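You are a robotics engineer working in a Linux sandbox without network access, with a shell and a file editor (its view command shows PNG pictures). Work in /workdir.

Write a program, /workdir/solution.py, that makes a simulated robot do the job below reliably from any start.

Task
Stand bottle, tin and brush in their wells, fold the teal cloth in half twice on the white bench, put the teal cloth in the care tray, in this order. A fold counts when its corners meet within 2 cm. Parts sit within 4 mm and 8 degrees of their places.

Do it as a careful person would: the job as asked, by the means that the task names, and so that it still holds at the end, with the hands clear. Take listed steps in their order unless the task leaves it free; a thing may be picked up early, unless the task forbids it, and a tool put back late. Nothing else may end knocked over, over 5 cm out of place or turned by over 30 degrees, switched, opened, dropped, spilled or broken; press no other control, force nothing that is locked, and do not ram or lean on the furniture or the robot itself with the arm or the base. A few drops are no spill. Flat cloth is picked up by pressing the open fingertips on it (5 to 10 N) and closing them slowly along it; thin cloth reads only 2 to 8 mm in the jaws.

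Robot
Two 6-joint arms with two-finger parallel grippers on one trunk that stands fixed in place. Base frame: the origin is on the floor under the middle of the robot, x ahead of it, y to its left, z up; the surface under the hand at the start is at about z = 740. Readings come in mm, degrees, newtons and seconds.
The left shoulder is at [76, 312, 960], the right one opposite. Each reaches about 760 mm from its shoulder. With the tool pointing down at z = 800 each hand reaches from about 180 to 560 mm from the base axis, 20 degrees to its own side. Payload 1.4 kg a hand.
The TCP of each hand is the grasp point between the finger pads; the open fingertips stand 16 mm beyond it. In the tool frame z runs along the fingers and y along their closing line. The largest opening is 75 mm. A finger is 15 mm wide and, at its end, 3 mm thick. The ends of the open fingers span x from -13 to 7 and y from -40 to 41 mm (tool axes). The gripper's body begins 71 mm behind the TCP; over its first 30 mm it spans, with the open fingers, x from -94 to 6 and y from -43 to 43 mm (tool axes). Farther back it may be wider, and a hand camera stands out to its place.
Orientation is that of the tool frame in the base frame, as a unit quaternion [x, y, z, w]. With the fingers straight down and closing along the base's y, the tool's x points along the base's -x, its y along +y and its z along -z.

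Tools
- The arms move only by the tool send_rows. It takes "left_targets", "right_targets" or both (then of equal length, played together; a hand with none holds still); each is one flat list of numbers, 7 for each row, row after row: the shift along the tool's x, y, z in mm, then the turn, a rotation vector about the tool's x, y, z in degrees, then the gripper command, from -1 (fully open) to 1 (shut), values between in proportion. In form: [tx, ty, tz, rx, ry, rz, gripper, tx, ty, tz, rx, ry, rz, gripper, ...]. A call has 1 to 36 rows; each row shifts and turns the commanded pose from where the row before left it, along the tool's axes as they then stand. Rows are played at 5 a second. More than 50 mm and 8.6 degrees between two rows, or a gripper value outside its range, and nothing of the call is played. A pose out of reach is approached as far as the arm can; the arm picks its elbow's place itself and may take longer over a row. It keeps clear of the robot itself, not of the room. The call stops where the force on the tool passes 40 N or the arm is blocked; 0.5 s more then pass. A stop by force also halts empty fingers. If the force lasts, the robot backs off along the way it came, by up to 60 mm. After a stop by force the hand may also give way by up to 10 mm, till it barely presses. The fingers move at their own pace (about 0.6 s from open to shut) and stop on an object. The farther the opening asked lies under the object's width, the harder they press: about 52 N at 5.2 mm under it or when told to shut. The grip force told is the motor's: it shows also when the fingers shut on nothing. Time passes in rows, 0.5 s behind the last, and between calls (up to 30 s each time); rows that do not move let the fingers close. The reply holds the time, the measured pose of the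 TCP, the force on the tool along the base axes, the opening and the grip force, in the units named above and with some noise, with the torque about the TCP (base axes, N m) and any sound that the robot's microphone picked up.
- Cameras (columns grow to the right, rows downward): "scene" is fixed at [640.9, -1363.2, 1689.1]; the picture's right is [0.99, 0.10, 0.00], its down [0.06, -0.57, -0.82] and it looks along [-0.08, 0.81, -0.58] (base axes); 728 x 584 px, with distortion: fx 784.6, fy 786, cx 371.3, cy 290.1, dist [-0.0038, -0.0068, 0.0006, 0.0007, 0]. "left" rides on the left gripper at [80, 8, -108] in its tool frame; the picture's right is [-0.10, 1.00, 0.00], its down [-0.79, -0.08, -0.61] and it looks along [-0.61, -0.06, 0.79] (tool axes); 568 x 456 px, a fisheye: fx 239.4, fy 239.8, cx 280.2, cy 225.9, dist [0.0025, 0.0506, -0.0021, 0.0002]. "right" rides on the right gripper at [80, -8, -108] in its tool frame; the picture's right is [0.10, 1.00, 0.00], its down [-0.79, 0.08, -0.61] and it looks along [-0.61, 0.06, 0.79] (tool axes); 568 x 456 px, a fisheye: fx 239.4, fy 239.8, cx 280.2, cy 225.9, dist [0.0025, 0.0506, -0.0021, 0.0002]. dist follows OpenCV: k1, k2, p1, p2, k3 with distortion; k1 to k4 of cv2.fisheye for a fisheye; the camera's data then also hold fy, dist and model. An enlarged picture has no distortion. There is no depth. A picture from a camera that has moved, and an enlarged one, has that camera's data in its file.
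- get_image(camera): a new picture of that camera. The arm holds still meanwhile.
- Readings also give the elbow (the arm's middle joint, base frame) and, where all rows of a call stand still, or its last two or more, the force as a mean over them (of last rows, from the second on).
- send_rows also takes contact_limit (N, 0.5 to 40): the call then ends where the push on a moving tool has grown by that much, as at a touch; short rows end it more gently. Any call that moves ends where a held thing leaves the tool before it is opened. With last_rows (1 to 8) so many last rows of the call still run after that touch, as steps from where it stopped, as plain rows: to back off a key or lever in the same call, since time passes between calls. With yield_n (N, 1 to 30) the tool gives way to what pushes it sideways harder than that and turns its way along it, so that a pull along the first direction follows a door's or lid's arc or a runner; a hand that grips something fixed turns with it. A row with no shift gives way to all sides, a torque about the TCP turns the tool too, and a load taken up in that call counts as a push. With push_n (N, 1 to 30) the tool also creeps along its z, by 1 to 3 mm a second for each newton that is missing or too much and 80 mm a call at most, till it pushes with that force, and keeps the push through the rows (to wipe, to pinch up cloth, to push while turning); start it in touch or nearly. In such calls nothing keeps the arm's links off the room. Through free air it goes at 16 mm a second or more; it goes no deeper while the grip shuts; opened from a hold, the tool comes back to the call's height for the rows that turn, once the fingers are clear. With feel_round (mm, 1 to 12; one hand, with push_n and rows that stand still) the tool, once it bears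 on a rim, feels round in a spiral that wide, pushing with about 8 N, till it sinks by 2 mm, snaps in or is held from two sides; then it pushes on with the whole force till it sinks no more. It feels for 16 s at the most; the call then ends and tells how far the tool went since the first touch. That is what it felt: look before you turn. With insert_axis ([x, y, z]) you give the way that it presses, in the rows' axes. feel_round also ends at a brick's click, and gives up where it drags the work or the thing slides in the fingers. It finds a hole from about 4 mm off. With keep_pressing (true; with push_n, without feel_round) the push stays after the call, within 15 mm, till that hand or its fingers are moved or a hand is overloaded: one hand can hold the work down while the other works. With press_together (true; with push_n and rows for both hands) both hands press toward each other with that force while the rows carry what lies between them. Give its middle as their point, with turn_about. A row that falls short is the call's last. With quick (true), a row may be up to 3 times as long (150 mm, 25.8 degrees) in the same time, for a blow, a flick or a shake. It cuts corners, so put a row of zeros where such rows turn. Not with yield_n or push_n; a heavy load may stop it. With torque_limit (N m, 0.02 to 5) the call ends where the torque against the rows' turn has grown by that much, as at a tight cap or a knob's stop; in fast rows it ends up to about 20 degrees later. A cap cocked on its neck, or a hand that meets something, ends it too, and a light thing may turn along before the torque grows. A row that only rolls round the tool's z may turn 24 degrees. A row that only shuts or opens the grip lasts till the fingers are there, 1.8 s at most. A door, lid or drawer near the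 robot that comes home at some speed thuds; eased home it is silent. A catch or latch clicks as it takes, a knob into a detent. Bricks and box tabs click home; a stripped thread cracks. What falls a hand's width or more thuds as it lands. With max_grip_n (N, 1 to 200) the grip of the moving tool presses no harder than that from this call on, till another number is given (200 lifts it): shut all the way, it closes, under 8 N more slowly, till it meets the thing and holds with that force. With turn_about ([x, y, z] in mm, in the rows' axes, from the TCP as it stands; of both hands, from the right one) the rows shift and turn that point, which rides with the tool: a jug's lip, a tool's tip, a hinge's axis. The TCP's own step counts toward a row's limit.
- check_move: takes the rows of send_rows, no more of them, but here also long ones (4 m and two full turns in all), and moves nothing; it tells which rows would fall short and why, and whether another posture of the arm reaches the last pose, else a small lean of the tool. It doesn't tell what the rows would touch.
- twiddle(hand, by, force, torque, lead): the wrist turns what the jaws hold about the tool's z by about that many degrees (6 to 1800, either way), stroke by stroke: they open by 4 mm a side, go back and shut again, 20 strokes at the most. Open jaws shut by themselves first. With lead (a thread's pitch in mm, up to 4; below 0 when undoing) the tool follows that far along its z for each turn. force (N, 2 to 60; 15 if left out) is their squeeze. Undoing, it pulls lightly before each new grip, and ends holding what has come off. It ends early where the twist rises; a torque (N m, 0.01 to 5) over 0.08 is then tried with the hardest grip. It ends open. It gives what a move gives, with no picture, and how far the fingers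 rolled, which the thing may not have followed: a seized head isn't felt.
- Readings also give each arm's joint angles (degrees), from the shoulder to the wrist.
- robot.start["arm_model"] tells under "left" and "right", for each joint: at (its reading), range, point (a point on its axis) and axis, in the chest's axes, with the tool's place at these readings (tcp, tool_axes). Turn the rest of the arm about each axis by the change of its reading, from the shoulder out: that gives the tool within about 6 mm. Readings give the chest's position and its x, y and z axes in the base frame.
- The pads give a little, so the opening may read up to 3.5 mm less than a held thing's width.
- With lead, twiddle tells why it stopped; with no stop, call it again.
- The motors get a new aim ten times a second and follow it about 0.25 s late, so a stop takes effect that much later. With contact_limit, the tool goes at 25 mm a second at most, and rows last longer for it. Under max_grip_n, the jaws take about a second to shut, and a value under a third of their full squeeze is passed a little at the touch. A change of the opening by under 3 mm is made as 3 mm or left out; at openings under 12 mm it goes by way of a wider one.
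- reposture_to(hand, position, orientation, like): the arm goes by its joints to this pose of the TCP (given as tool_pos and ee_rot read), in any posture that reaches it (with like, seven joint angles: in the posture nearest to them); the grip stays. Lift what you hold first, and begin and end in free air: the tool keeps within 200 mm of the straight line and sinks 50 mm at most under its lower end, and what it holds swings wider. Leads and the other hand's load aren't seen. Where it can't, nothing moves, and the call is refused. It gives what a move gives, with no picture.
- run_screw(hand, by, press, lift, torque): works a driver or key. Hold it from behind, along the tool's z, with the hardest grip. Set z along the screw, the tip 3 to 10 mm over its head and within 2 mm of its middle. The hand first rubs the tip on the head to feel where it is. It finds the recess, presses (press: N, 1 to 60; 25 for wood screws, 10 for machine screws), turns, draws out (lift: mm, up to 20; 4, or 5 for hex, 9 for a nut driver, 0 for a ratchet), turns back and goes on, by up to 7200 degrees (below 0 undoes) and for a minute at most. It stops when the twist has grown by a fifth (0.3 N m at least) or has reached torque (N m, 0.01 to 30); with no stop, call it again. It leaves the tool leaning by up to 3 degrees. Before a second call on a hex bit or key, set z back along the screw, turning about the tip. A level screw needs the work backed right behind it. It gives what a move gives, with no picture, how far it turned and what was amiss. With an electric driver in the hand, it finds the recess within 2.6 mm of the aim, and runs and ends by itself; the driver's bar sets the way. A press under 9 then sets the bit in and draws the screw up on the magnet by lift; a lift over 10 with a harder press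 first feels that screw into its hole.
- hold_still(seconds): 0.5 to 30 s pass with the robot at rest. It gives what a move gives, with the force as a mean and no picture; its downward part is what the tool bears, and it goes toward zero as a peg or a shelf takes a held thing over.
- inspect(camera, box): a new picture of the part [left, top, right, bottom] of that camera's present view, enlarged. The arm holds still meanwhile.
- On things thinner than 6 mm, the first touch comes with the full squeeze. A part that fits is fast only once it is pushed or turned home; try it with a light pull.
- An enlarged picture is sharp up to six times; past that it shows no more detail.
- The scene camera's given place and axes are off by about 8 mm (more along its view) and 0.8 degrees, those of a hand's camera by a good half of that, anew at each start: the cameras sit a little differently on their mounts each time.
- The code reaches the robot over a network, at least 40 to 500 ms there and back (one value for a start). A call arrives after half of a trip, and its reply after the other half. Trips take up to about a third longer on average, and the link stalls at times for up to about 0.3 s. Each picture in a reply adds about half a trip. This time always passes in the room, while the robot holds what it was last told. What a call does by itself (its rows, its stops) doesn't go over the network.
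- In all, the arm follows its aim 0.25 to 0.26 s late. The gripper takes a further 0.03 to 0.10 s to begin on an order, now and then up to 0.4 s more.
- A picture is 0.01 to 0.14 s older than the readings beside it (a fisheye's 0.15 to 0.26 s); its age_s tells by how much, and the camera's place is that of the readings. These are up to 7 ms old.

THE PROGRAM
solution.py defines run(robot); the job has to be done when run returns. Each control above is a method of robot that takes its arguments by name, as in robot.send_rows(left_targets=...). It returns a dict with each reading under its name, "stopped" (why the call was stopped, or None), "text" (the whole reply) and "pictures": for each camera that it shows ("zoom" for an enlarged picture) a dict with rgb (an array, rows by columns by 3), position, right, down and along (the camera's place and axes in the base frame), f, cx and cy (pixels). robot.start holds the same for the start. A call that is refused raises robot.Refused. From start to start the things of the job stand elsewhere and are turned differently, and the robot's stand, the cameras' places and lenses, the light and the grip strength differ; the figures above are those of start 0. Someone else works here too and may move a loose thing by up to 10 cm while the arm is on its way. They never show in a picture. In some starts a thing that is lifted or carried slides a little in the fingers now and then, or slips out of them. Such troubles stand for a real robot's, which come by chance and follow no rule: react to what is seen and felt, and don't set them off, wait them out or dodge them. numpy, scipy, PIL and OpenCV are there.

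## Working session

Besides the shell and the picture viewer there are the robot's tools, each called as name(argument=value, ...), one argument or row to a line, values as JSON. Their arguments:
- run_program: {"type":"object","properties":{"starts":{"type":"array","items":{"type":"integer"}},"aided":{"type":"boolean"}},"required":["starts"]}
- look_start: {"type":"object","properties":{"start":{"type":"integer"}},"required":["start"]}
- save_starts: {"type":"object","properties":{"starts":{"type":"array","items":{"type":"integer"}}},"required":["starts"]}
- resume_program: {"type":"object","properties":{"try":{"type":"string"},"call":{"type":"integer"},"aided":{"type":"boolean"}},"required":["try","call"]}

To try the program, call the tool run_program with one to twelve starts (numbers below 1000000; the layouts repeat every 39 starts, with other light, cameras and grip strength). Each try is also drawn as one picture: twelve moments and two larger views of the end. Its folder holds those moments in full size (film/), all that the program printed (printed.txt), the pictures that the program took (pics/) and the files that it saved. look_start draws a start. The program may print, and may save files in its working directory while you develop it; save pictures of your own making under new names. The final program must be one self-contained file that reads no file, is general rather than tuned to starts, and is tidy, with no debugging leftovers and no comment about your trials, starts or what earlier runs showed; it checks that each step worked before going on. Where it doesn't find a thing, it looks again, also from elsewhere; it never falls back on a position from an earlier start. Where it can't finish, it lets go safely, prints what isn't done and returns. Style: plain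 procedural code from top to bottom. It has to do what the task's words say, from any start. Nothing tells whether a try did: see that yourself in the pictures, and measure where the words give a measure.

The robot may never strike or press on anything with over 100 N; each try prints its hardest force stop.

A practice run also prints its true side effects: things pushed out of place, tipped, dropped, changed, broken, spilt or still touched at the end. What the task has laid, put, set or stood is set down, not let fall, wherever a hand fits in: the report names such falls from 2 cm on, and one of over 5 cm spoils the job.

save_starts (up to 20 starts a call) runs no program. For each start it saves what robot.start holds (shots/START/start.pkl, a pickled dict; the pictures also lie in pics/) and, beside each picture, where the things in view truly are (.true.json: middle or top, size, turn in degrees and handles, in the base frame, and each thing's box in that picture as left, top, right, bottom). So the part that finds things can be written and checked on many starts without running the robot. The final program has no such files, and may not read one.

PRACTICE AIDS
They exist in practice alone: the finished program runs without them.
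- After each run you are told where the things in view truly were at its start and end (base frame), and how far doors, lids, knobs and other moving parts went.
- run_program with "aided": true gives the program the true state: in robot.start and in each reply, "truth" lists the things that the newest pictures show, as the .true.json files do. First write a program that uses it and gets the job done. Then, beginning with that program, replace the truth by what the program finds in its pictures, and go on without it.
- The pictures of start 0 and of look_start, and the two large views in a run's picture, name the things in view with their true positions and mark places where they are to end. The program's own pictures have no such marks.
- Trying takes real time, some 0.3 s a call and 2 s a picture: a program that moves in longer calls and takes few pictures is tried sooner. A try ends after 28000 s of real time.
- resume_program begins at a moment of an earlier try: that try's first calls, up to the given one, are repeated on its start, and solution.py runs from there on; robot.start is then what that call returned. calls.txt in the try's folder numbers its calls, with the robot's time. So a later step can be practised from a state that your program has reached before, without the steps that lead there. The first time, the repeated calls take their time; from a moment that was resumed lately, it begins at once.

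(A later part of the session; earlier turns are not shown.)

```bash
cd /workdir && cat src/c_see.py src/d_survey.py
```

```text
# ---------------------------------------------------------------- cameras and edges

def axes_of(cam):
    return np.array([cam['right'], cam['down'], cam['along']])


def placed(cam, position, axes):
    return {**cam, 'position': position, 'right': axes[0], 'down': axes[1], 'along': axes[2]}


def moved(cam, x):
    """The camera shifted by x[:3] and turned by x[3:6]."""
    return placed(cam, cam['position'] + x[:3], axes_of(cam) @ rotv(x[3:6]).T)


def project(cam, points):
    d = (np.asarray(points, float) - cam['position']) @ axes_of(cam).T
    if cam.get('model') == 'fisheye':
        rho = np.maximum(norm(d[..., :2]), 1e-9)
        t = np.arctan2(rho, d[..., 2])
        xy = d[..., :2] * (t * np.polyval([*cam['dist'][::-1], 1], t * t) / rho)[..., None]
    else:
        xy = d[..., :2] / np.maximum(d[..., 2:], 1.0)
        if cam.get('dist') is not None:
            k1, k2, p1, p2, k3 = cam['dist']
            x, y = np.clip(xy[..., 0], -1, 1), np.clip(xy[..., 1], -1, 1)
            r2 = x * x + y * y
            g = r2 * (k1 + r2 * (k2 + r2 * k3))
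            xy = xy + np.stack([x * g + 2 * p1 * x * y + p2 * (r2 + 2 * x * x), y * g + p1 * (r2 + 2 * y * y) + 2 * p2 * x * y], -1)
    return xy * [cam['f'], cam.get('fy', cam['f'])] + [cam['cx'], cam['cy']]


def rays(cam, uv):
    xy = (np.asarray(uv, float) - [cam['cx'], cam['cy']]) / [cam['f'], cam.get('fy', cam['f'])]
    if cam.get('model') == 'fisheye':
        rho = np.maximum(norm(xy), 1e-9)
        t = rho
        for _ in range(12):
            t = (t + rho / np.polyval([*cam['dist'][::-1], 1], t * t)) / 2
        d = np.concatenate([xy * (np.sin(t) / rho)[..., None], np.cos(t)[..., None]], -1)
    else:
        if cam.get('dist') is not None:
            xy = cv2.undistortPoints(xy.reshape(-1, 1, 2), np.eye(3), np.asarray(cam['dist'], float)).reshape(xy.shape)
        d = np.concatenate([xy, np.ones_like(xy[..., :1])], -1)
    return unit(d @ axes_of(cam))


def on_level(cam, uv, z):
    d = rays(cam, uv)
    return cam['position'] + d * ((z - cam['position'][2]) / np.minimum(d[..., 2:], -0.02))


def in_view(cam, uv, margin=4):
    h, w = cam['rgb'].shape[:2]
    ok = (uv[..., 0] > margin) & (uv[..., 0] < w - 1 - margin) & (uv[..., 1] > margin) & (uv[..., 1] < h - 1 - margin)
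    return ok & (norm(uv - [cam['cx'], cam['cy']]) < 272) if cam.get('model') == 'fisheye' else ok


def sample(image, uv):
    uv = np.asarray(uv, np.float32)
    flat = uv.ndim == 2
    uv = uv[:, None] if flat else uv
    out = cv2.remap(image, uv[..., 0].copy(), uv[..., 1].copy(), cv2.INTER_LINEAR)
    return out[:, 0] if flat else out


def level_grid(centre, half, res):
    """Points on the level of centre; columns run along x and rows along y."""
    gx, gy = np.meshgrid(np.arange(-half[0], half[0] + res / 2, res), np.arange(-half[1], half[1] + res / 2, res))
    return np.stack([gx, gy, 0 * gx], -1) + centre


def white_of(cam):
    """The colour of the bench in a picture."""
    if 'white' not in cam:
        some = cv2.GaussianBlur(cam['rgb'], (0, 0), 0.8)[::4, ::4].reshape(-1, 3).astype(np.float32)
        pale = some[some.min(1) > 0.68 * some.max(1)]
        pale = pale if len(pale) > 50 else some
        light = pale.sum(1)
        cam['white'] = np.maximum(np.median(pale[(light >= np.percentile(light, 85)) & (light <= np.percentile(light, 98))], 0), 1)
    return cam['white']


def colours(cam):
    """The picture with the white of the bench scaled to one."""
    if 'colours' not in cam:
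        cam['colours'] = cv2.GaussianBlur(cam['rgb'].astype(np.float32), (0, 0), 0.8) / white_of(cam)
    return cam['colours']


def tealness(c):
    r, g, b = c[..., 0], c[..., 1], c[..., 2]
    return np.minimum(g - r, 2 * (g - b) + 0.4 * g) / (g + 0.1)


def steepest(cam, image, uv, n, reach, either=False):
    """Looks from pixels along their normals for the steepest rise of image. Gives the pixels found and the rises."""
    steps = np.arange(-reach - 3, reach + 3.1, 0.5)
    rise = 2 * gaussian_filter1d(sample(image, uv[:, None] + steps[None, :, None] * n[:, None]), 2, axis=1, order=1)
    rise = np.abs(rise) if either else rise
    k, i = np.argmax(rise[:, 6:-6], 1) + 6, np.arange(len(uv))
    a, b, c = rise[i, k - 1], rise[i, k], rise[i, k + 1]
    hits = uv + (steps[k] + 0.25 * np.clip((a - c) / np.minimum(a - 2 * b + c, -1e-9), -1, 1))[:, None] * n
    return hits, b * (in_view(cam, hits) & (b >= a) & (b >= c))


def edge_search(cam, image, points, tangents, inward, reach):
    """Looks across a model's edges for the steepest rise of image inward. Gives pixels, their normals and the rises."""
    uv = project(cam, points)
    t = unit(project(cam, points + tangents) - uv)
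    n = np.stack([-t[:, 1], t[:, 0]], -1)
    n *= np.where(np.sum((project(cam, points + inward) - uv) * n, 1) < 0, -1, 1)[:, None]
    hits, rise = steepest(cam, image, uv, n, reach)
    return hits, n, rise


def rounded_box(hx, hy, r, step):
    """Points round a level rectangle with round corners, and their inward normals."""
    points, inward = [], []
    for k, (sx, sy) in enumerate([(1, 1), (-1, 1), (-1, -1), (1, -1)]):
        centre = np.array([sx * (hx - r), sy * (hy - r), 0.0])
        for a in np.linspace(0, 90, max(2, int(1.6 * r / step)), endpoint=False):
            points.append(centre + r * along(90 * k + a))
            inward.append(-along(90 * k + a))
        for s in np.arange(0, 2 * ((hy if k % 2 else hx) - r), step):
            points.append(centre + r * along(90 * k + 90) + s * along(90 * k + 180))
            inward.append(-along(90 * k + 90))
    return np.array(points), np.array(inward)


def as_mounted(side, cam, pose, errors):
    """The hand's camera where it truly is, from where it is told to be with the hand reading pose."""
    p, R = true_pose(side, pose, errors)
    turn = R @ pose[1].T
    return placed(cam, p + turn @ (cam['position'] - pose[0]) + R @ errors[10:13], axes_of(cam) @ (rotv(R @ errors[13:16]) @ turn).T)


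def picture(robot, name, box=None):
    """A new picture of a camera, or of a part of its view, with the camera where it truly is."""
    if box is None:
        told = note(robot.get_image(camera=name))['pictures'][name]
    else:
        told = note(robot.inspect(camera=name, box=box))['pictures']['zoom']
    told = {k: np.asarray(v, float) if k in ('position', 'right', 'down', 'along') else v for k, v in told.items()}
    if name == 'scene':
        cam = moved(told, S.get('scene_error', np.zeros(6)))
    else:
        cam = as_mounted(name, told, reading(name), S['errors'][name])
        cam.update(side=name, reading=reading(name), hand=where(name), opening=width(name))
    cam['told'] = {k: v for k, v in told.items() if k != 'rgb'}
    if box is None:
        S[name + '_view'] = cam
    elif name != 'scene':
        cam['white'] = white_of(S[name + '_view'])
    log_picture(name, cam)  #DEV
    return cam


def close_up(robot, name, points):
    """An enlarged picture that takes in these points."""
    cam = S[name + '_view']
    if name != 'scene':
        cam = as_mounted(name, cam['told'], cam['reading'], S['errors'][name])
        p, R = true_pose(name, S[name + '_view']['reading'])
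        points = (np.asarray(points) - where(name)[0]) @ where(name)[1] @ R.T + p
    h, w = S[name + '_view']['rgb'].shape[:2]
    uv = project(cam, points)
    low = np.clip(uv.min(0) - 4, 0, [w - 41, h - 41])
    high = np.clip(uv.max(0) + 4, low + 40, [w - 1, h - 1])
    return picture(robot, name, [int(low[0]), int(low[1]), int(high[0]), int(high[1])])


def around(centre, half, height=0.0):
    return np.array([[sx * half, sy * half, z] for sx in (-1, 1) for sy in (-1, 1) for z in (0, height)]) + centre


# ---------------------------------------------------------------- the cloth and the tray in pictures

CLOTH_SIDE = 343.0
CLOTH_LEVEL = BENCH + 1.5
TRAY_HALF = (145.0, 111.0)
TRAY_FLOOR = BENCH + 4.0
# For each well: its middle along and across the tray, its rim's height over the bench, its outer half sizes and corner radius.
WELLS = {'bottle': (110.0, 81.5, 24.0, 25.0, 25.0, 25.0),
         'tin': (110.0, 23.5, 17.0, 29.0, 29.0, 29.0),
         'brush': (110.0, -58.0, 18.0, 19.4, 44.4, 2.5)}


def in_tray(tray, points):
    """Points given along, across and over the tray (x, y, yaw), in the base frame."""
    return np.asarray(points, float) @ rotv([0, 0, tray[2]]).T + at(tray, BENCH)


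def tray_edges():
    """Points on the tray's top edge and on the wells' rims, their inward normals, and which belong to rims."""
    points, inward = rounded_box(*TRAY_HALF, 12.0, 5.0)
    parts = [(points + 23.0 * UP, inward, np.zeros(len(points), bool))]
    for x, y, z, hx, hy, r in WELLS.values():
        points, inward = rounded_box(hx, hy, r, 3.0)
        parts.append((points + [x, y, z], inward, np.ones(len(points), bool)))
    return [np.concatenate(column) for column in zip(*parts)]


def tray_hits(cam, tray, reach, rims=True):
    """The tray's edges as found in a picture: model points, pixels and normals."""
    local, inward, rim = tray_edges()
    points, inward = in_tray(tray, local), inward @ rotv([0, 0, tray[2]]).T
    tangents = np.cross(inward, UP)
    light = colours(cam).mean(2)
    hits, n, rise = edge_search(cam, -light, points, tangents, inward, reach)
    ok = ~rim & (rise > 0.04) & (np.sum(unit(cam['position'] - points) * inward, 1) > 0.1)
    ok &= (sample(light, hits - 3 * n) > 0.5) & (sample(light, hits + 3 * n) < 0.7)
    if rims:
        rim_hits, rim_n, rise = edge_search(cam, light, points, tangents, inward, reach)
        hits[rim], n[rim] = rim_hits[rim], rim_n[rim]
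        ok |= rim & (rise > 0.012) & (sample(light, rim_hits + 3 * rim_n) < 0.8)
    ok &= ~behind_hand(cam, hits)
    return local[ok], hits[ok], n[ok], rim[ok]


def spot_tray(cam):
    """The tray as the grey rectangle with bench all round it: x, y and yaw, or None."""
    res = 4.0
    grid = level_grid(np.array([520.0, 0.0, BENCH + 14]), (480, 760), res)
    c = sample(colours(cam), project(cam, grid))
    light, teal = c.mean(2), tealness(c) > 0.2
    grey = (light > 0.08) & (light < 0.62) & (np.ptp(c, axis=2) < 0.45 * c.max(2)) & ~teal
    bench = (light > 0.62) | teal
    patch = level_grid(np.zeros(3), (220, 220), res)
    best = (0.0, None)
    for yaw in range(-90, 90, 5):
        d = np.max(np.abs(patch @ rotv([0, 0, yaw]))[..., :2] - TRAY_HALF, axis=2)
        inside, ring = (d < -4).astype(np.float32), ((d > 6) & (d < 34)).astype(np.float32)
        score = cv2.filter2D(grey.astype(np.float32), -1, inside / inside.sum(), borderType=cv2.BORDER_CONSTANT)
        score *= cv2.filter2D(bench.astype(np.float32), -1, ring / ring.sum(), borderType=cv2.BORDER_CONSTANT)
        k = np.unravel_index(np.argmax(score), score.shape)
        if score[k] > best[0]:
            best = score[k], np.array([*grid[k][:2], yaw])
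    return best[1] if best[0] > 0.5 else None


def fit_tray(cam, tray, reaches):
    """The tray's place fitted to its edges, and how many points on the wells' rims agree with it."""
    start, agree = np.array(tray, float), 0
    for reach in reaches:
        local, hits, n, rim = tray_hits(cam, tray, reach, rims=reach < 6)
        if len(local) < 20:
            return tray, 0
        fit = least_squares(lambda x: np.r_[np.sum((project(cam, in_tray(x, local)) - hits) * n, 1), (x - start) / 20],
                            tray, loss='cauchy', f_scale=max(0.7, reach / 5))
        tray, agree = fit.x, int(np.sum(rim & (np.abs(fit.fun[:-3]) < 1.5)))
    return tray, agree


def cloth_mask(cam):
    """The largest teal patch of a picture."""
    mask = cv2.morphologyEx((tealness(colours(cam)) > 0.22).astype(np.uint8), cv2.MORPH_OPEN, np.ones((3, 3)))
    count, labels, stats, _ = cv2.connectedComponentsWithStats(mask)
    return labels == 1 + np.argmax(stats[1:, cv2.CC_STAT_AREA]) if count > 1 else mask > 0


def cloth_rim(cam, step=2.0):
    """Evenly spaced points counterclockwise round the cloth as seen, and which of them lie against bare bench."""
    contours = cv2.findContours(cloth_mask(cam).astype(np.uint8), cv2.RETR_EXTERNAL, cv2.CHAIN_APPROX_NONE)[0]
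    if not contours or max(len(c) for c in contours) < 60:
        return np.zeros((0, 3)), np.zeros(0, bool)
    uv = gaussian_filter1d(max(contours, key=len)[:, 0].astype(float), 1.2, axis=0, mode='wrap')
    points = on_level(cam, uv, CLOTH_LEVEL)
    if cv2.contourArea(points[:, :2].astype(np.float32), True) < 0:
        points = points[::-1]
    run = np.r_[0, np.cumsum(norm(np.diff(points, axis=0)))]
    marks = np.linspace(0, run[-1], int(np.clip(run[-1] / step, 20, 3000)), endpoint=False)
    points = np.stack([np.interp(marks, run, points[:, i]) for i in range(3)], -1)
    hits, n, ok = cloth_hits(cam, points, rim_tangents(points), 3)
    return np.where(ok[:, None], on_level(cam, hits, CLOTH_LEVEL), points), ok


def rim_tangents(points):
    return unit(np.roll(points, -2, 0) - np.roll(points, 2, 0))


def cloth_hits(cam, points, tangents, reach):
    c = colours(cam)
    hits, n, rise = edge_search(cam, -c[..., 0], points, tangents, np.cross(UP, tangents), reach)
    inner, outer = sample(c, hits + 4 * n), sample(c, hits - 4 * n)
    return hits, n, (rise > 0.03) & (tealness(inner) > 0.2) & (tealness(outer) < 0.12) & (outer[:, 0] > 0.42)


def rim_corner(points, ok, toward):
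    """The cloth's corner that stands out most in this direction, and whether both its edges are in plain view."""
    k = int(np.argmax(points @ toward))
    lines, seen = [], True
    for sense in (-1, 1):
        span = (k + sense * np.arange(2, 11)) % len(points)
        mid = points[span, :2].mean(0)
        normal = np.linalg.svd(points[span, :2] - mid)[2][1]
        lines.append([*normal, normal @ mid])
        seen &= bool(ok[span].mean() > 0.6)
    lines = np.array(lines)
    if abs(np.linalg.det(lines[:, :2])) > 0.5:
        corner = at(np.linalg.solve(lines[:, :2], lines[:, 2]), CLOTH_LEVEL)
        if norm(corner - points[k]) < 6:
            return corner, seen
    return points[k], False


def rim_corners(points, ok):
    """The four corners (near left, near right, far right, far left) and which of them are in plain view."""
    yaw = wrap(cv2.minAreaRect(points[:, :2].astype(np.float32))[2], 90)
    found = [rim_corner(points, ok, along(yaw + a)) for a in (135, -135, -45, 45)]
    return np.array([f[0] for f in found]), np.array([f[1] for f in found])


def side_lengths(corners):
    return norm(corners - np.roll(corners, -1, 0))


def hides(side, pose, points):
    """How far the arm keeps off the scene camera's lines of sight to these points."""
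    eye = S['scene_view']['position']
    joints = np.vstack([links(side, joints_for(side, *pose)[0]), pose[0]])
    body = np.concatenate([np.linspace(a, b, 6) for a, b in zip(joints, joints[1:])]) - eye
    return norm(np.cross(body[:, None], unit(points - eye)[None])).min() - 60


def park_pose(side, points, rank=0):
    """A pose high over the near edge of the bench at which the arm hides the least of these points, or the next best."""
    poses = [(at(arm_base(side) + r * along(-SIGN[side] * a), 1000.0), tool(-SIGN[side] * a))
             for r in (190, 260) for a in ((0, -25, 25) if side == 'left' else (0, -25, -50, -75, 25))]
    poses.sort(key=lambda pose: 0.01 * (abs(pose[0][1] - arm_base(side)[1]) - pose[0][0]) - min(hides(side, pose, points), 30))
    return poses[rank]


def bench_points(half=(240, 480), step=60.0):
    return level_grid(np.array([520.0, 30.0, BENCH]), half, step).reshape(-1, 3)


def park(robot, sides, points=None, rank=0):
    poses = {s: park_pose(s, bench_points() if points is None else points, rank) for s in sides}
    ways = {s: [over(s, where(s)), pose] if where(s)[0][2] < SAFE - 15 else [pose] for s, pose in poses.items()
            if row_count(where(s), pose, 20.0, 10.0) > 1}
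    if ways:
        travel(robot, ways)


def survey(robot):
    """Finds the tray and the open cloth, and rights the scene camera by their sizes. Gives whether it did."""
    cam = picture(robot, 'scene')
    rim, ok = cloth_rim(cam)
    if len(rim) < 300:
        return False
    cloth_cam = close_up(robot, 'scene', np.r_[rim + [15, 15, 0], rim - [15, 15, 0]])
    corners, seen = rim_corners(*cloth_rim(cloth_cam))
    whole = seen & np.roll(seen, -1)
    if not whole.any() or np.abs(side_lengths(corners) - CLOTH_SIDE).max() > 50:
        return False
    corner_pixels = project(cloth_cam, corners)

    def cloth_misfit(x):
        lengths = side_lengths(on_level(moved(cloth_cam['told'], x), corner_pixels, CLOTH_LEVEL))
        return np.r_[whole * (lengths - CLOTH_SIDE) / 1.2, x[:3] / 8, x[3:6] / 0.5]
    x = least_squares(cloth_misfit, np.zeros(6), loss='soft_l1').x
    S['scene_view'] = moved({**cam, **cam['told']}, x)
    tray = spot_tray(S['scene_view'])
    if tray is None:
        return False
    tray_cam = close_up(robot, 'scene', around(at(tray, BENCH), 180, 24))
    fits = [fit_tray(moved({**tray_cam, **tray_cam['told']}, x), tray + [0, 0, turn], (40, 24, 12, 8, 5, 3)) for turn in (0, 90, 180, -90)]
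    tray, agree = max(fits, key=lambda f: f[1])
    if agree < 30:
        return False
    x = np.r_[x, tray]
    for reach in (5, 3):
        local, hits, n, _ = tray_hits(moved({**tray_cam, **tray_cam['told']}, x), x[6:], reach)
        x = least_squares(lambda x: np.r_[cloth_misfit(x), np.sum((project(moved(tray_cam['told'], x), in_tray(x[6:], local)) - hits) * n, 1) / 2],
                          x, loss='soft_l1').x
    log('survey', agree, x, cloth_misfit(x)[:4])  #DEV
    S['scene_error'], S['tray'] = x[:6], np.array([*x[6:8], wrap(x[8])])
    S['scene_view'] = moved({**cam, **cam['told']}, x)
    rim, ok = cloth_rim(moved({**cloth_cam, **cloth_cam['told']}, x))
    S['corners'] = rim_corners(rim, ok)[0]
    ok &= cKDTree(S['corners']).query(rim)[0] > 7
    S['outline'] = rim[ok], rim_tangents(rim)[ok]
    return True


# ---------------------------------------------------------------- fitting the errors of the arms

FINGERTIPS = np.array([[5.5, -39.15, 16.0], [5.5, 40.35, 16.0]])


def finger_points(opening):
    """Corner points of each finger in the tool frame."""
    shape = np.array([[6, 0, 16], [6, 3.5, 16], [-9, 0, 16], [-9, 3.5, 16], [7, 0, 0], [7, 9, 0], [-20, 0, -2], [-20, 9, -2],
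                      [7, 0, -58], [7, 27, -52], [-62, 0, -58], [-62, 27, -52]], float)
    return [(shape + [0, opening / 2, 0]) * [1, sense, 1] for sense in (-1, 1)]


def hand_mask(cam):
    """The part of a hand's picture that the hand itself may cover."""
    if 'hand_mask' not in cam:
        mask = np.zeros(cam['rgb'].shape[:2], np.uint8)
        p, R = cam['hand']
        body = np.array([[x, y, z] for x in (-94, 7) for y in (-46, 46) for z in (-58, -100)], float)
        for part in (*finger_points(cam['opening']), body):
            edges = (part[:, None, None] + (part[None, :, None] - part[:, None, None]) * np.linspace(0, 1, 6)[:, None]).reshape(-1, 3)
            edges = edges[(edges @ R.T + p - cam['position']) @ cam['along'] > 10]
            cv2.fillConvexPoly(mask, cv2.convexHull(np.round(project(cam, edges @ R.T + p)).astype(np.int32)), 1)
        size = 2 * int(cam['f'] / 100) + 1
        cam['hand_mask'] = cv2.dilate(mask, np.ones((size, size)))
    return cam['hand_mask']


def behind_hand(cam, uv):
    return sample(hand_mask(cam), uv) > 0 if 'hand' in cam else np.zeros(len(uv), bool)


def spot_fingertip(cam, guess):
    """The pixel of the point of a dark finger that stands up into the picture near guess, or None."""
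    uv = np.stack(np.meshgrid(np.arange(-30, 30, 0.25), np.arange(-34, 34, 0.25)), -1) + guess
    light = cv2.GaussianBlur(cam['rgb'].max(2).astype(np.float32), (0, 0), 0.6)
    patch = cv2.remap(light, uv[..., 0].astype(np.float32), uv[..., 1].astype(np.float32), cv2.INTER_CUBIC)
    dark, bright = np.percentile(patch[-30:], 8), np.median(patch[:100])
    labels = cv2.connectedComponents((patch < (dark + bright) / 2).astype(np.uint8))[1]
    if bright < 2.2 * dark or not labels[-1].any():
        return None
    finger = labels == np.bincount(labels[-1][labels[-1] > 0]).argmax()
    top = np.nonzero(finger.any(1))[0][0]
    if not (8 < top < 225 and 18 < finger[top + 12].sum() < 34 and 42 < finger[top + 40].sum() < 60):
        return None
    return np.array([uv[top + 6][finger[top + 6], 0].mean(), uv[top, 0, 1]])


def sight(cam, rough):
    """The camera's pose from the cloth's outline and the tray in its picture, with its weight; None where they don't show."""
    points, tangents = S['outline']
    spread = np.array([25, 25, 15, 4, 4, 4.0])
    x = np.zeros(6)
    if rough:
        rim, ok = cloth_rim(cam, 8.0)
        if ok.sum() < 30:
            return None
        uv, tree = project(cam, rim[ok]), cKDTree(points)
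        for scale in (25, 8, 3):
            x = least_squares(lambda x: np.r_[tree.query(on_level(moved(cam, x), uv, CLOTH_LEVEL))[0], x / spread],
                              x, loss='cauchy', f_scale=scale, x_scale=spread, diff_step=None, max_nfev=40).x
    for reach in (8, 4, 2):
        now = moved(cam, x)
        hits, n, ok = cloth_hits(now, points[::2], tangents[::2], reach)
        model, hits, n = points[::2][ok], hits[ok], n[ok]
        if reach < 8:
            now['hand_mask'] = hand_mask(cam)
            local, more, more_n, _ = tray_hits(now, S['tray'], reach, rims=False)
            model, hits, n = np.r_[model, in_tray(S['tray'], local)], np.r_[hits, more], np.r_[n, more_n]
        if len(model) < 70:
            return None
        fit = least_squares(lambda x: np.r_[np.sum((project(moved(cam, x), model) - hits) * n, 1), x / spread],
                            x, loss='cauchy', f_scale=max(0.5, reach / 5))
        x = fit.x
    if np.median(np.abs(fit.fun[:-6])) > 0.45:
        return None
    doubt = np.linalg.inv(fit.jac.T @ fit.jac) * 1.5 + np.diag([0.9, 0.9, 0.9, 0.17, 0.17, 0.17]) ** 2
    seen = moved(cam, x)
    return seen['position'], axes_of(seen), np.linalg.inv(np.linalg.cholesky(doubt))


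def learn(cam):
    """Adds what a hand's picture tells of that arm's errors and fits them anew. Gives the picture with the camera righted."""
    side = cam['side']
    if cam['opening'] > 74:
        p, R = cam['reading']
        for tip in FINGERTIPS:
            uv = spot_fingertip(cam, project(cam['told'], p + R @ tip))
            if uv is not None:
                S['tips'][side].append((tip, rays(cam['told'], uv) @ axes_of(cam['told']).T))
    seen = sight(cam, len(S['sightings'][side]) < 3) if 'outline' in S else None
    if seen:
        S['sightings'][side].append((cam['told'], cam['reading'], *seen))

    def misfit(errors):
        out = [errors / ERROR_SPREAD]
        for told, pose, position, axes, weight in S['sightings'][side]:
            model = as_mounted(side, told, pose, errors)
            out.append(weight @ np.r_[position - model['position'], vec_of(axes.T @ axes_of(model))])
        mounted = as_mounted(side, cam['told'], cam['reading'], errors)
        p, R = true_pose(side, cam['reading'], errors)
        out += [(unit(axes_of(mounted) @ (p + R @ tip - mounted['position'])) - ray)[:2] / 0.004 for tip, ray in S['tips'][side][:12]]
        return np.concatenate(out)
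    S['errors'][side] = least_squares(misfit, S['errors'][side], loss='soft_l1', f_scale=2.0, x_scale=ERROR_SPREAD, max_nfev=12).x
    righted = as_mounted(side, {**cam, **cam['told']}, cam['reading'], S['errors'][side])
    righted.pop('hand_mask', None)
    righted['hand'] = true_pose(side, cam['reading'])
    log_learn(cam, righted, seen)  #DEV
    return righted


def calibrate(robot, side):
    """Looks at the cloth from several postures of one arm. Gives whether enough of them told where the hand is."""
    middle, s = S['corners'].mean(0), SIGN[side]
    far = at(S['tray'], 0) + [40, 40, 0] if side == 'right' else middle + [20, 230, 0]
    views = [(middle + [-110, 110 * s, 0], -25 * s, 0), (middle + [-70, -20 * s, 0], -10 * s, 30),
             (middle + [-130, 170 * s, 0], -95 * s, 0), (far, -50 * s, 15), (middle + [-120, 30 * s, 0], 45 * s, 0)]
    for place, yaw, pitch in views:
        travel(robot, {side: leaned(side, (at(place, BENCH + 175), tool(yaw, pitch)), 8)})
        wait(robot, [side])
        learn(picture(robot, side))
    return len(S['sightings'][side]) >= 3


def find_tray(robot):
    """Finds the tray anew in the scene camera's view. Gives whether it did."""
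    for rank in range(3):
        park(robot, SIDES, around(at(S['tray'], BENCH), 130), rank)
        guess = S['tray']
        if rank:
            guess = spot_tray(picture(robot, 'scene'))
            if guess is None:
                continue
            guess[2] = S['tray'][2] + wrap(guess[2] - S['tray'][2], 180)
        cam = close_up(robot, 'scene', around(at(guess, BENCH), 180, 24))
        tray = fit_tray(cam, guess, (24, 12, 8, 5, 3) if rank else (12, 8, 5, 3))[0]
        local, hits, n, rim = tray_hits(cam, tray, 3)
        fits = np.abs(np.sum((project(cam, in_tray(tray, local)) - hits) * n, 1)) < 1.5
        log('find_tray', rank, tray, np.sum(fits & ~rim), np.sum(fits & rim))  #DEV
        if np.sum(fits) > 70:
            S['tray'] = tray
            return True
    return False


def cloth_in_place(robot):
    """Whether the cloth's outline still lies where the survey saw it."""
    points, tangents = S['outline']
    return cloth_hits(close_up(robot, 'scene', points), points, tangents, 3)[2].mean() > 0.6


def get_bearings(robot):
    """Surveys the bench and fits the errors of both arms. Gives whether it did."""
    picture(robot, 'scene')
    for rank in range(4):
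        park(robot, SIDES, rank=rank)
        if survey(robot):
            S['sightings'] = {s: [] for s in SIDES}
            told = []
            for side in SIDES:
                told.append(calibrate(robot, side))
                park(robot, [side], rank=rank)
            if all(told) and cloth_in_place(robot):
                return True
    return False
```

```bash
cd /workdir && cat src/e_plan.py src/e_things.py
```

```text
# ---------------------------------------------------------------- planning round the things on the bench

# Each thing as upright blocks with round corners: half length, half width, corner radius, bottom and top.
BLOCKS = {'bottle': [(20, 20, 20, 0, 92), (12, 12, 12, 92, 114)], 'tin': [(24, 24, 24, 0, 32)], 'brush': [(40, 15.5, 4, 0, 36)]}
THICKNESS = {'bottle': 40.0, 'tin': 48.0, 'brush': 31.0}
TIP_HEIGHTS = {'bottle': (50.0, 62.0), 'tin': (19.5,), 'brush': (20.0,)}
BACK_OFF = {'bottle': 72.0, 'tin': 45.0, 'brush': 45.0}
SAFE = BENCH + 175.0
WRIST_MOTOR = np.array([[ahead, across, down] for ahead in (42, 67, 92) for across in (-29, 0, 29) for down in (29, 0)], float)


def outside(points, pose, block):
    """How far points lie outside a block that stands at pose."""
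    hx, hy, r, bottom, top = block
    p = (points - pose[0]) @ pose[1]
    q = np.abs(p[..., :2]) - [hx - r, hy - r]
    d = np.stack([norm(np.maximum(q, 0)) + np.minimum(q.max(-1), 0) - r, np.maximum(bottom - p[..., 2], p[..., 2] - top)], -1)
    return norm(np.maximum(d, 0)) + np.minimum(d.max(-1), 0)


def hand_points(side, opening):
    """Points on the fingers and in the camera's view of them, and points on the rest of the hand, in the tool frame."""
    key = (side, round(opening))
    if key not in S.setdefault('clouds', {}):
        fingers = [np.linspace(f[a], f[b], 5) for f in finger_points(opening)
                   for a, b in ((0, 4), (1, 5), (2, 6), (3, 7), (4, 8), (5, 9), (6, 10), (7, 11), (9, 11), (5, 11))]
        body = [[x, y, z] for x in np.linspace(-94, 7, 7) for y in np.linspace(-44, 44, 7) for z in (-62, -82, -101)]
        motor = [[-44 + 32 * np.cos(a), 32 * np.sin(a), z] for a in np.arange(0, 6.2, 0.785) for z in (-120, -145, -170, -195)]
        camera = [[x, 8 * SIGN[side] + y, z] for x in (20, 45, 62, 80, 98) for y in (-20, 0, 20) for z in (-128, -110, -92 if x > 50 else -105)]
        view = [np.linspace([80, 0, -108], [10, y, 10], 7) for y in (-12, 12)]
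        S['clouds'][key] = np.concatenate(fingers + view), np.array(body + motor + camera)
    return S['clouds'][key]


def thing_points(name):
    return np.concatenate([rounded_box(hx, hy, r, 10.0)[0] + z * UP for hx, hy, r, bottom, top in BLOCKS[name]
                           for z in np.linspace(bottom, top, 2 + int((top - bottom) / 20))])


def points_at(name, pose):
    return thing_points(name) @ pose[1].T + pose[0]


def free_space(points, spare=(), tray=True):
    """How far points keep off the things and the tray."""
    gaps = [outside(points, pose, block).min() for name, pose in S['things'].items() if name not in spare for block in BLOCKS[name]]
    if tray:
        gaps.append(outside(points, (at(S['tray'], BENCH), rotv([0, 0, S['tray'][2]])), (*TRAY_HALF, 12, 0, 24)).min())
    return min(gaps, default=99.0)


def wrist_points(side, pose):
    """Points on the motor that stands out ahead of the hand's pivot."""
    wrist, pivot = links(side, joints_for(side, *pose)[0])[2:]
    down, across = unit(pivot - wrist), along(heading(pivot - arm_base(side)) + 90)
    return pivot + WRIST_MOTOR @ [np.cross(down, across), across, down]


def clearance(side, pose, opening, target=None):
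    """How far the hand keeps off everything; its fingers may be at the target and low over bench and tray."""
    fingers, rest = (points @ pose[1].T + pose[0] for points in hand_points(side, opening))
    rest = np.r_[rest, wrist_points(side, pose)]
    return min(free_space(fingers, [target], tray=False), free_space(rest), rest[:, 2].min() - BENCH)


def backed(pose, by):
    return pose[0] - by * pose[1][:, 2], pose[1]


def raised(pose, by):
    return pose[0] + by * UP, pose[1]


def within(pose, other):
    """The other pose as seen from pose."""
    return (other[0] - pose[0]) @ pose[1], pose[1].T @ other[1]


def onto(pose, local):
    return pose[0] + pose[1] @ local[0], pose[1] @ local[1]


def hand_for(place, held):
    """The pose of the hand that puts the held thing at place."""
    R = place[1] @ held[1].T
    return place[0] - R @ held[0], R


def standing(p, yaw=0.0):
    return np.asarray(p, float), rotv([0, 0, yaw])


def upright(place):
    return place[1][2, 2] > 0.7


def middle_of(name, place):
    return place[0] + place[1][:, 2] * BLOCKS[name][-1][4] / 2


def grip_on(name, place, yaw, pitch, height):
    """The hand's pose with the lowest corners of its fingers at this height on a standing thing, or low on one that lies."""
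    R = tool(yaw, pitch)
    drop = max(-(R @ [6, 0, 16])[2], -(R @ [-9, 0, 16])[2])
    tips = place[0] + place[1][:, 2] * height - (0 if upright(place) else THICKNESS[name] / 2 - 9) * UP
    return tips + drop * UP - at(R @ [0, 0, 9], 0), R


def worth(side, name, pose, opening, lift):
    """How good a pose at a thing is, with its ways in and out; below zero it will not do."""
    other_hand = arm_base(SIDES[side == 'left']) + [225, 0, 0]
    room = min(room_at(side, pose), room_at(side, raised(pose, lift)), norm((pose[0] - other_hand)[:2]) - 200)
    if room < 0:
        return room - 50
    ways = [backed(pose, BACK_OFF[name] * k) for k in (0, 0.5, 1)]
    room = min(room, room_at(side, ways[-1]))
    gap = min(clearance(side, way, opening, name) for way in ways)
    spin = abs(joints_for(side, *pose)[0][5])
    return min(room, gap - 3, 0) * 10 + min(room, 14) * 0.7 + min(gap, 16) - 0.025 * spin if min(room, gap - 3) >= 0 else min(room, gap - 3)


def long_axis(name, place):
    """The level axis across which a thing has to be gripped, or None."""
    return place[1][:, 2] if not upright(place) else place[1][:, 0] if name == 'brush' else None


def yaws_for(side, name, place):
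    if long_axis(name, place) is None:
        return heading(place[0] - arm_base(side)) + np.arange(-105.0, 106.0, 15.0)
    return heading(long_axis(name, place)) + np.array([0, 180.0])


def places_for(side, name, goal, held):
    """The poses in which the held thing may be set at goal, with the hand's for each."""
    if name == 'brush' and goal[1] is not None:
        radial = along(heading(goal[0] - arm_base(side)) + 90)
        turns = [rotv(-radial * lean) @ rotv([0, 0, turn]) @ goal[1] for turn in (0, 180) for lean in (0, 2, 4, 6, 9, 12, 16, 20, 24)]
        places = [(goal[0] + np.abs(R[2, :2]) @ [36, 13] * UP, R) for R in turns]
    else:
        places = [standing(goal[0], yaw) for yaw in range(0, 360, 10)]
    return [(place, hand_for(place, held)) for place in places]


def best_place(side, name, goal, held, lift):
    """The best of those poses: its worth, the thing's and the hand's."""
    rated = []
    for place, pose in places_for(side, name, goal, held):
        value, lean = worth(side, name, pose, THICKNESS[name] + 14, lift), np.degrees(np.arccos(min(place[1][2, 2], 1.0)))
        if side == 'left' and name == 'brush' and value >= 0:
            value = min(value, max(worth('right', name, grip_on(name, place, yaw, 5, 20), 57, 15) for yaw in yaws_for('right', name, place)))
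        rated.append((value if value < 0 else max(value - 1.5 * lean, 0.1 - lean / 300), place, pose))
    return max(rated, key=lambda r: r[0])


def best_grip(side, name, goals, lift):
    """The grip on a thing that best serves to set it at one of the goals: its worth, the hand's pose and that goal."""
    place, best = S['things'][name], (-np.inf, None, None)
    for height in TIP_HEIGHTS[name]:
        for pitch in sorted(range(-30, 71, 5), key=lambda a: abs(a - 15)):
            cost = 0.06 * abs(pitch - 15) + 0.2 * (height - TIP_HEIGHTS[name][0])
            grips = [grip_on(name, place, yaw, pitch, height) for yaw in yaws_for(side, name, place)]
            value, grip = max(((worth(side, name, g, THICKNESS[name] + 26, 18), g) for g in grips), key=lambda r: r[0])
            for goal in goals:
                if value - cost * (value > 0) <= best[0]:
                    break
                both = min(value, best_place(side, name, goal, within(grip, place), lift)[0])
                both = both if both < 0 else max(both - cost, 0.0)
                if both > best[0]:
                    best = both, grip, goal
    return best


def handover_spots():
    """Places well inside the cloth that lie about as near to one arm as to the other."""
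    outline = S['corners'][:, :2].astype(np.float32)
    grid = [p for p in level_grid(S['corners'].mean(0), (180, 180), 15.0).reshape(-1, 3)
            if cv2.pointPolygonTest(outline, tuple(p[:2]), True) > 55 and free_space(p[None] + 10 * UP) > 70]
    return [(min(grid, key=lambda p: sum((norm((p - arm_base(s))[:2]) - r) ** 2 for s, r in zip(SIDES, radii))), None)
            for radii in ((450, 430), (540, 430))] if grid else []


def way_gap(side, poses, opening, name=None, held=None):
    """The least clearance and the least room of the joints along straight lines through poses."""
    gap = room = 99.0
    for a, b in zip(poses, poses[1:]):
        for pose in straight(a, b, int(row_count(a, b, 15.0, 8.0)) + 1):
            gap, room = min(gap, clearance(side, pose, opening, name)), min(room, room_at(side, pose))
            if held is not None:
                points = points_at(name, onto(pose, held))
                gap = min(gap, free_space(points, [name]), points[:, 2].min() - BENCH)
    return gap, room


def carry_way(side, name, held, start, end, sag):
    """The lowest free way for a held thing between two poses of the hand, raised by the sag of the loaded arm."""
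    across = np.cross(UP, unit(at(end[0] - start[0], 0)))
    best = (-np.inf, None)
    shapes = [(rise, bow, late) for rise in (0, 20, 40, 70, 110) for bow in (0, -50, 50, -100, 100, -150, 150) for late in ((5, 3, 1, 0) if rise == 0 else (0,))]
    for rise, bow, late in sorted(shapes, key=lambda w: w[0] + 0.15 * abs(w[1]) - w[2]):
        low = min(start[0][2], end[0][2])
        level = max(low + rise, end[0][2])
        way = [(at(start[0], max(start[0][2], low + rise)), start[1])]
        for k, (p, R) in enumerate(straight(start, end, 8), 1):
            z = way[0][0][2] + (level - way[0][0][2]) * np.clip((k - late) / 2, 0, 1)
            way.append((at(p + across * bow * np.sin(np.pi * k / 8), z), R))
        way = [leaned(side, raised(pose, sag), 1.0, 24) for pose in way + [end]]
        gap = way_gap(side, [raised(pose, -sag) for pose in way], THICKNESS[name], name, held)[0]
        room = min(room_at(side, pose) for pose in way)
        value = min(gap - min(9.0, way_gap(side, [end, end], THICKNESS[name], name, held)[0] - 1), room)
        if value > best[0]:
            best = value, way
        if value >= 0:
            break
    return best[1]


def over(side, pose):
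    """The pose at a height where nothing is in the way, drawn toward the arm's base as far as its reach asks."""
    if pose[0][2] >= SAFE:
        return pose
    home = unit(at(arm_base(side) - pose[0], 0)) * np.sign(norm((arm_base(side) - pose[0])[:2]) - 330)
    for back in range(0, 120, 10):
        high = leaned(side, (at(pose[0] + home * back, SAFE), pose[1]), 4.0, 14)
        if room_at(side, high) >= 4:
            break
    return high


def go_to(robot, goals):
    """Takes empty hands to poses, over the things where the straight way is not free."""
    ways = {}
    for s, pose in goals.items():
        here = true_pose(s, S['aim'][s])
        gap, room = way_gap(s, [here, pose], width(s)) if row_count(here, pose, 130.0, 50.0) < 1 else (0, 0)
        ways[s] = [pose] if gap > 8 and room > 0 else [over(s, here), over(s, pose), pose]
    return travel(robot, ways)


# ---------------------------------------------------------------- bottle, tin, brush and their wells in pictures

def lathe(profile):
    return np.array([r * along(a) + z * UP for r, z in profile for a in range(0, 360, 6)])


def brush_back(hx=40.0, hy=15.4, bottom=16.3, top=36.0, r=5.3):
    ball = [np.cos(np.radians(e)) * along(a) + np.sin(np.radians(e)) * UP for a in range(0, 360, 15) for e in range(-90, 91, 15)]
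    middles = [[sx * (hx - r), sy * (hy - r), z] for sx in (-1, 1) for sy in (-1, 1) for z in (bottom + r, top - r)]
    return (np.array(middles)[:, None] + r * np.array(ball)).reshape(-1, 3)


def share(c, i, j):
    return (c[..., i] - c[..., j]) / (c[..., i] + c[..., j] + 0.06)


def lid_shade(c):
    return np.sqrt(np.maximum(share(c, 0, 1), 0.0) + 0.03)


def wood_shade(c):
    return np.maximum(share(c, 0, 2), 0.0)


def cap_shade(c):
    return 0.5 * share(c, 1, 0) - 0.6 * np.sqrt(c[..., 2])


def body_shade(c):
    return np.sqrt(c[..., 0])


# The parts of each thing that stand out: their points, what rises toward their inside, and up to which height their outline shows.
PARTS = {'bottle': [(lathe([(11.8, 96.1), (11.8, 112.7), (10.5, 114.0)]), cap_shade, 200),
                    (lathe([(19.3, 0.0), (20.3, 1.0), (20.3, 72.0)]), body_shade, 71)],
         'tin': [(lathe([(22.0, 32.0)]), lid_shade, 200), (lathe([(23.2, 0.7), (23.2, 20.0)]), body_shade, 19)],
         'brush': [(brush_back(), wood_shade, 200)]}


def is_green(c):
    return (share(c, 1, 0) > 0.1) & (share(c, 1, 2) > 0.0)


def is_pale(c):
    return (np.abs(share(c, 0, 1)) < 0.09) & (np.abs(share(c, 1, 2)) < 0.09) & (c[..., 1] > 0.4)


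def is_red(c):
    return (share(c, 0, 1) > 0.1) & (share(c, 0, 1) > 1.6 * share(c, 1, 2))


def is_wood(c):
    return (share(c, 1, 2) > 0.09) & (share(c, 0, 1) > 0.05) & (share(c, 0, 1) < 1.6 * share(c, 1, 2))


def is_plain(c):
    return share(c, 0, 2) < 0.1


def hoops(rings, hx=0.0, hy=0.0):
    """Points and normals on rings (radius, height, slope of the normal) round a level rectangle."""
    points, normals = [], []
    for r, z, slope in rings:
        ring, inward = rounded_box(hx + r, hy + r, r, max(r / 2.5, hx / 4))
        points.append(ring + z * UP)
        normals.append(np.sin(np.radians(slope)) * UP - np.cos(np.radians(slope)) * inward)
    return np.concatenate(points), np.concatenate(normals)


# The patches of colour on and round each thing: points, normals, colour, and the share of them that has it.
PATCHES = {'bottle': [(*hoops([(7, 114, 90), (11.8, 100, 0), (11.8, 109, 0)]), is_green, 1.0),
                      (*hoops([(19, 79, 25), (16.5, 85, 35)]), is_pale, 1.0),
                      (*hoops([(20.3, 65, 0)]), is_green, 0.4), (*hoops([(20, 6, 0), (20, 20, 0)]), is_pale, 0.9)],
           'tin': [(*hoops([(11, 32, 90), (19, 32, 90)]), is_red, 1.0), (*hoops([(32, 32, 90)]), is_plain, 0.8)],
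           'brush': [(*hoops([(2, 36, 90), (9, 36, 90), (15, 22, 0), (15, 30, 0)], 25), is_wood, 1.0),
                     (*hoops([(42, 30, 90)], 25), is_plain, 0.8)]}


def rests(name, toppled):
    """The ways in which a thing may rest: its foot from the point under its middle, and its axes."""
    if not toppled:
        return [standing(np.zeros(3), yaw) for yaw in (range(0, 180, 10) if name == 'brush' else [0])]
    turns = [rotv([0, 0, yaw]) @ rotv([90, 0, 0]) for yaw in range(0, 360, 10)]
    return [(THICKNESS[name] / 2 * UP - R[:, 2] * BLOCKS[name][-1][4] / 2, R) for R in turns]


def spot_thing(cam, name, places, toppled=False):
    """The pose at one of these places that best explains the colours of a picture, and how well (0 to 1)."""
    masks = [test(colours(cam)).astype(np.float32) for _, _, test, _ in PATCHES[name]]
    hidden = hand_mask(cam) if 'hand' in cam else np.zeros(masks[0].shape, np.uint8)
    best = None, 0.0
    for foot, R in rests(name, toppled):
        uv = project(cam, places + foot + R @ PATCHES[name][0][0].mean(0))
        keep = in_view(cam, uv)
        keep[keep] = masks[0][uv[keep, 1].astype(int), uv[keep, 0].astype(int)] > 0
        feet = places[keep][:30000] + foot
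        score = np.ones(len(feet))
        for (points, normals, _, enough), mask in zip(PATCHES[name], masks):
            if len(feet):
                world = feet[:, None] + points @ R.T
                uv = project(cam, world)
                faced = np.sum(unit(cam['position'] - world) * (normals @ R.T), 2) > 0.25
                shown = faced & in_view(cam, uv) & (sample(hidden, uv) == 0)
                part = ((sample(mask, uv) * shown).sum(1) + 0.5 * enough) / (0.6 * shown.sum(1) + 0.4 * faced.sum(1) + 0.5)
                score *= 0.97 * np.minimum(part / enough, 1.0) + 0.03 * part
                feet, score = feet[score > 0.25], score[score > 0.25]
        if len(feet) and score.max() > best[1]:
            peak = (score > score.max() - 0.02) & (norm(feet - feet[np.argmax(score)]) < 10)
            best = (feet[peak].mean(0), R), score.max()
    return best


def silhouette(cam, pose, points, count=90):
    """Points on the outline of a convex part, in its own frame, with their pixels and inward normals."""
    uv = project(cam, points @ pose[1].T + pose[0])
    hull = cv2.convexHull(uv.astype(np.float32), returnPoints=False)[:, 0]
    hull = np.r_[hull, hull[0]]
    run = np.r_[0, np.cumsum(norm(np.diff(uv[hull], axis=0)))]
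    marks = np.linspace(0, run[-1], count, endpoint=False)
    local = np.stack([np.interp(marks, run, points[hull, i]) for i in range(3)], -1)
    uv = project(cam, local @ pose[1].T + pose[0])
    t = unit(np.roll(uv, -1, 0) - np.roll(uv, 1, 0))
    n = np.stack([-t[:, 1], t[:, 0]], -1)
    return local, uv, n * np.sign(np.sum((uv.mean(0) - uv) * n))


def shifted(pose, x, axes, pivot):
    """The pose shifted by x[:3] and turned about pivot by x[3:], both along axes."""
    turn = rotv(axes @ x[3:])
    return pivot + turn @ (pose[0] - pivot) + axes @ x[:3], turn @ pose[1]


def fit_edges(cam, pose, edges, spread, axes, pivot, reaches):
    """Fits a pose to what edges finds. Gives it and the share of the edges in view that agree."""
    scale = cam['f'] / norm(pivot - cam['position'])
    x, agree = np.zeros(6), 0.0

    def misfit(x):
        p, R = shifted(pose, x, axes, pivot)
        return np.r_[np.sum((project(cam, local @ R.T + p) - hits) * n, 1) / blur, 2 * x / spread]
    for reach in reaches:
        local, hits, n, sought = edges(shifted(pose, x, axes, pivot), max(reach * scale, 1.5))
        if len(local) < 15:
            return pose, 0.0
        blur = max(0.5, reach * scale / 4)
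        fit = least_squares(misfit, x, loss=robust(len(local)), x_scale=spread, max_nfev=20)
        x, agree = fit.x, np.sum(np.abs(fit.fun[:-6]) < 2) / sought
    return shifted(pose, x, axes, pivot), agree


def robust(count):
    """A loss that forgives outliers among the first residuals, but not among the rest."""
    def loss(z):
        out = np.array([np.log1p(z), 1 / (1 + z), -1 / (1 + z) ** 2])
        out[:, count:] = z[count:], np.ones(len(z) - count), np.zeros(len(z) - count)
        return out
    return loss


def fit_thing(cam, name, pose, spread, axes=np.eye(3), pivot=None, reaches=(5, 3, 1.5, 0.8), sunk=-1.0):
    """Fits a thing's pose to its outline, of which what lies under sunk is hidden. Gives it and the share that agrees."""
    shades = [shade(colours(cam)) for _, shade, _ in PARTS[name]]

    def edges(pose, reach):
        found, sought = [], 0
        for (points, shade, top), image in zip(PARTS[name], shades):
            local, uv, n = silhouette(cam, pose, points)
            hits, rise = steepest(cam, image, uv, n, reach, either=shade is body_shade)
            shown = (local[:, 2] < top) & (local[:, 2] > sunk) & in_view(cam, uv) & ~behind_hand(cam, uv)
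            ok = shown & (rise > 0.014)
            found.append((local[ok], hits[ok], n[ok]))
            sought += shown.sum()
        return (*(np.concatenate(column) for column in zip(*found)), max(sought, 45))
    pivot = pose[0] + 0.5 * BLOCKS[name][-1][4] * pose[1][:, 2] if pivot is None else pivot
    return fit_edges(cam, pose, edges, np.asarray(spread, float), axes, pivot, reaches)


def well_of(name):
    """The pose of a thing that stands in its well."""
    return standing(in_tray(S['tray'], [*WELLS[name][:2], 4.0]), S['tray'][2] + 90)


def covers(cam, name, pose):
    """The part of a picture that a thing at pose covers."""
    mask = np.zeros(cam['rgb'].shape[:2], np.uint8)
    uv = project(cam, (thing_points(name) * [1.06, 1.06, 1.02] - 0.5 * UP) @ pose[1].T + pose[0])
    return cv2.fillConvexPoly(mask, cv2.convexHull(np.round(uv).astype(np.int32)), 1)


def rim_of(name):
    """Points on both edges of a well's rim, in the tray's frame, and the directions in which the rim lies from them."""
    x, y, z, hx, hy, r = WELLS[name]
    rim, inward = rounded_box(hx, hy, r, 2.5)
    return np.r_[rim, rim + (1.7 if name == 'brush' else 2.55) * inward] + [x, y, z], np.r_[inward, -inward]


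def tray_ridges():
    """The same for all the light ridges of the tray."""
    wall, inward = rounded_box(TRAY_HALF[0] - 5, TRAY_HALF[1] - 5, 7.0, 2.5)
    divider = np.array([[77.5, y, 24.0] for y in np.arange(-104, 105, 2.5)])
    parts = [rim_of(name) for name in WELLS] + [(wall + 23.5 * UP, -inward), (divider, np.tile([-1.0, 0, 0], (len(divider), 1)))]
    return [np.concatenate(column) for column in zip(*parts)]


def fit_well(cam, name, hidden, guess, span):
    """The pose of a well within span of guess, from the light ridge of its rim, and the share of the rim that agrees."""
    light = np.log(cv2.GaussianBlur(colours(cam).mean(2), (0, 0), 0.8) + 0.03)
    hidden, well = hidden | hand_mask(cam), well_of(name)

    def shows(uv):
        return in_view(cam, uv) & (sample(hidden, uv) == 0)
    points, toward = tray_ridges()
    near = (norm(points[:, :2] - WELLS[name][:2]) < 62) & shows(project(cam, in_tray(S['tray'], points)))
    if near.sum() < 30:
        return well, 0.0
    shifts = np.concatenate([level_grid(guess - well[0] + z * UP, (span, span), 0.6).reshape(-1, 1, 3) for z in (-2.0, 0.0, 2.0)])
    on, off = (project(cam, in_tray(S['tray'], points[near] + d * toward[near]) + shifts) for d in (0.9, -0.9))
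    shown = shows(on) & shows(off)
    rises = np.tanh(3 * (sample(light, on) - sample(light, off))) * shown
    score, shifts = rises.sum(1) / (shown.sum(1) + 0.2 * near.sum()), shifts[:, 0]
    points, toward = rim_of(name)
    local, toward = (in_tray(S['tray'], points) - well[0]) @ well[1], toward @ rotv([0, 0, 90])

    def edges(pose, reach):
        points = local @ pose[1].T + pose[0]
        hits, n, rise = edge_search(cam, light, points, np.cross(toward, UP) @ pose[1].T, toward @ pose[1].T, reach)
        shown = shows(project(cam, points))
        ok = shown & (rise > 0.008)
        return local[ok], hits[ok], n[ok], max(shown.sum(), 50)
    fits, sight_line = [], unit(well[0] - cam['position'])
    for _ in range(5 if span > 5 else 2):
        shift = shifts[np.argmax(score)]
        fits.append(fit_edges(cam, (well[0] + shift, well[1]), edges, np.array([4, 4, 3, 0.7, 0.7, 2.0]), np.eye(3),
                              well[0] + local.mean(0)[2] * UP, (1.5, 1.0, 0.6)))
        score[norm(np.cross(shifts - shift, sight_line)) < 2.2] = -np.inf
    return max(fits, key=lambda f: f[1])
```

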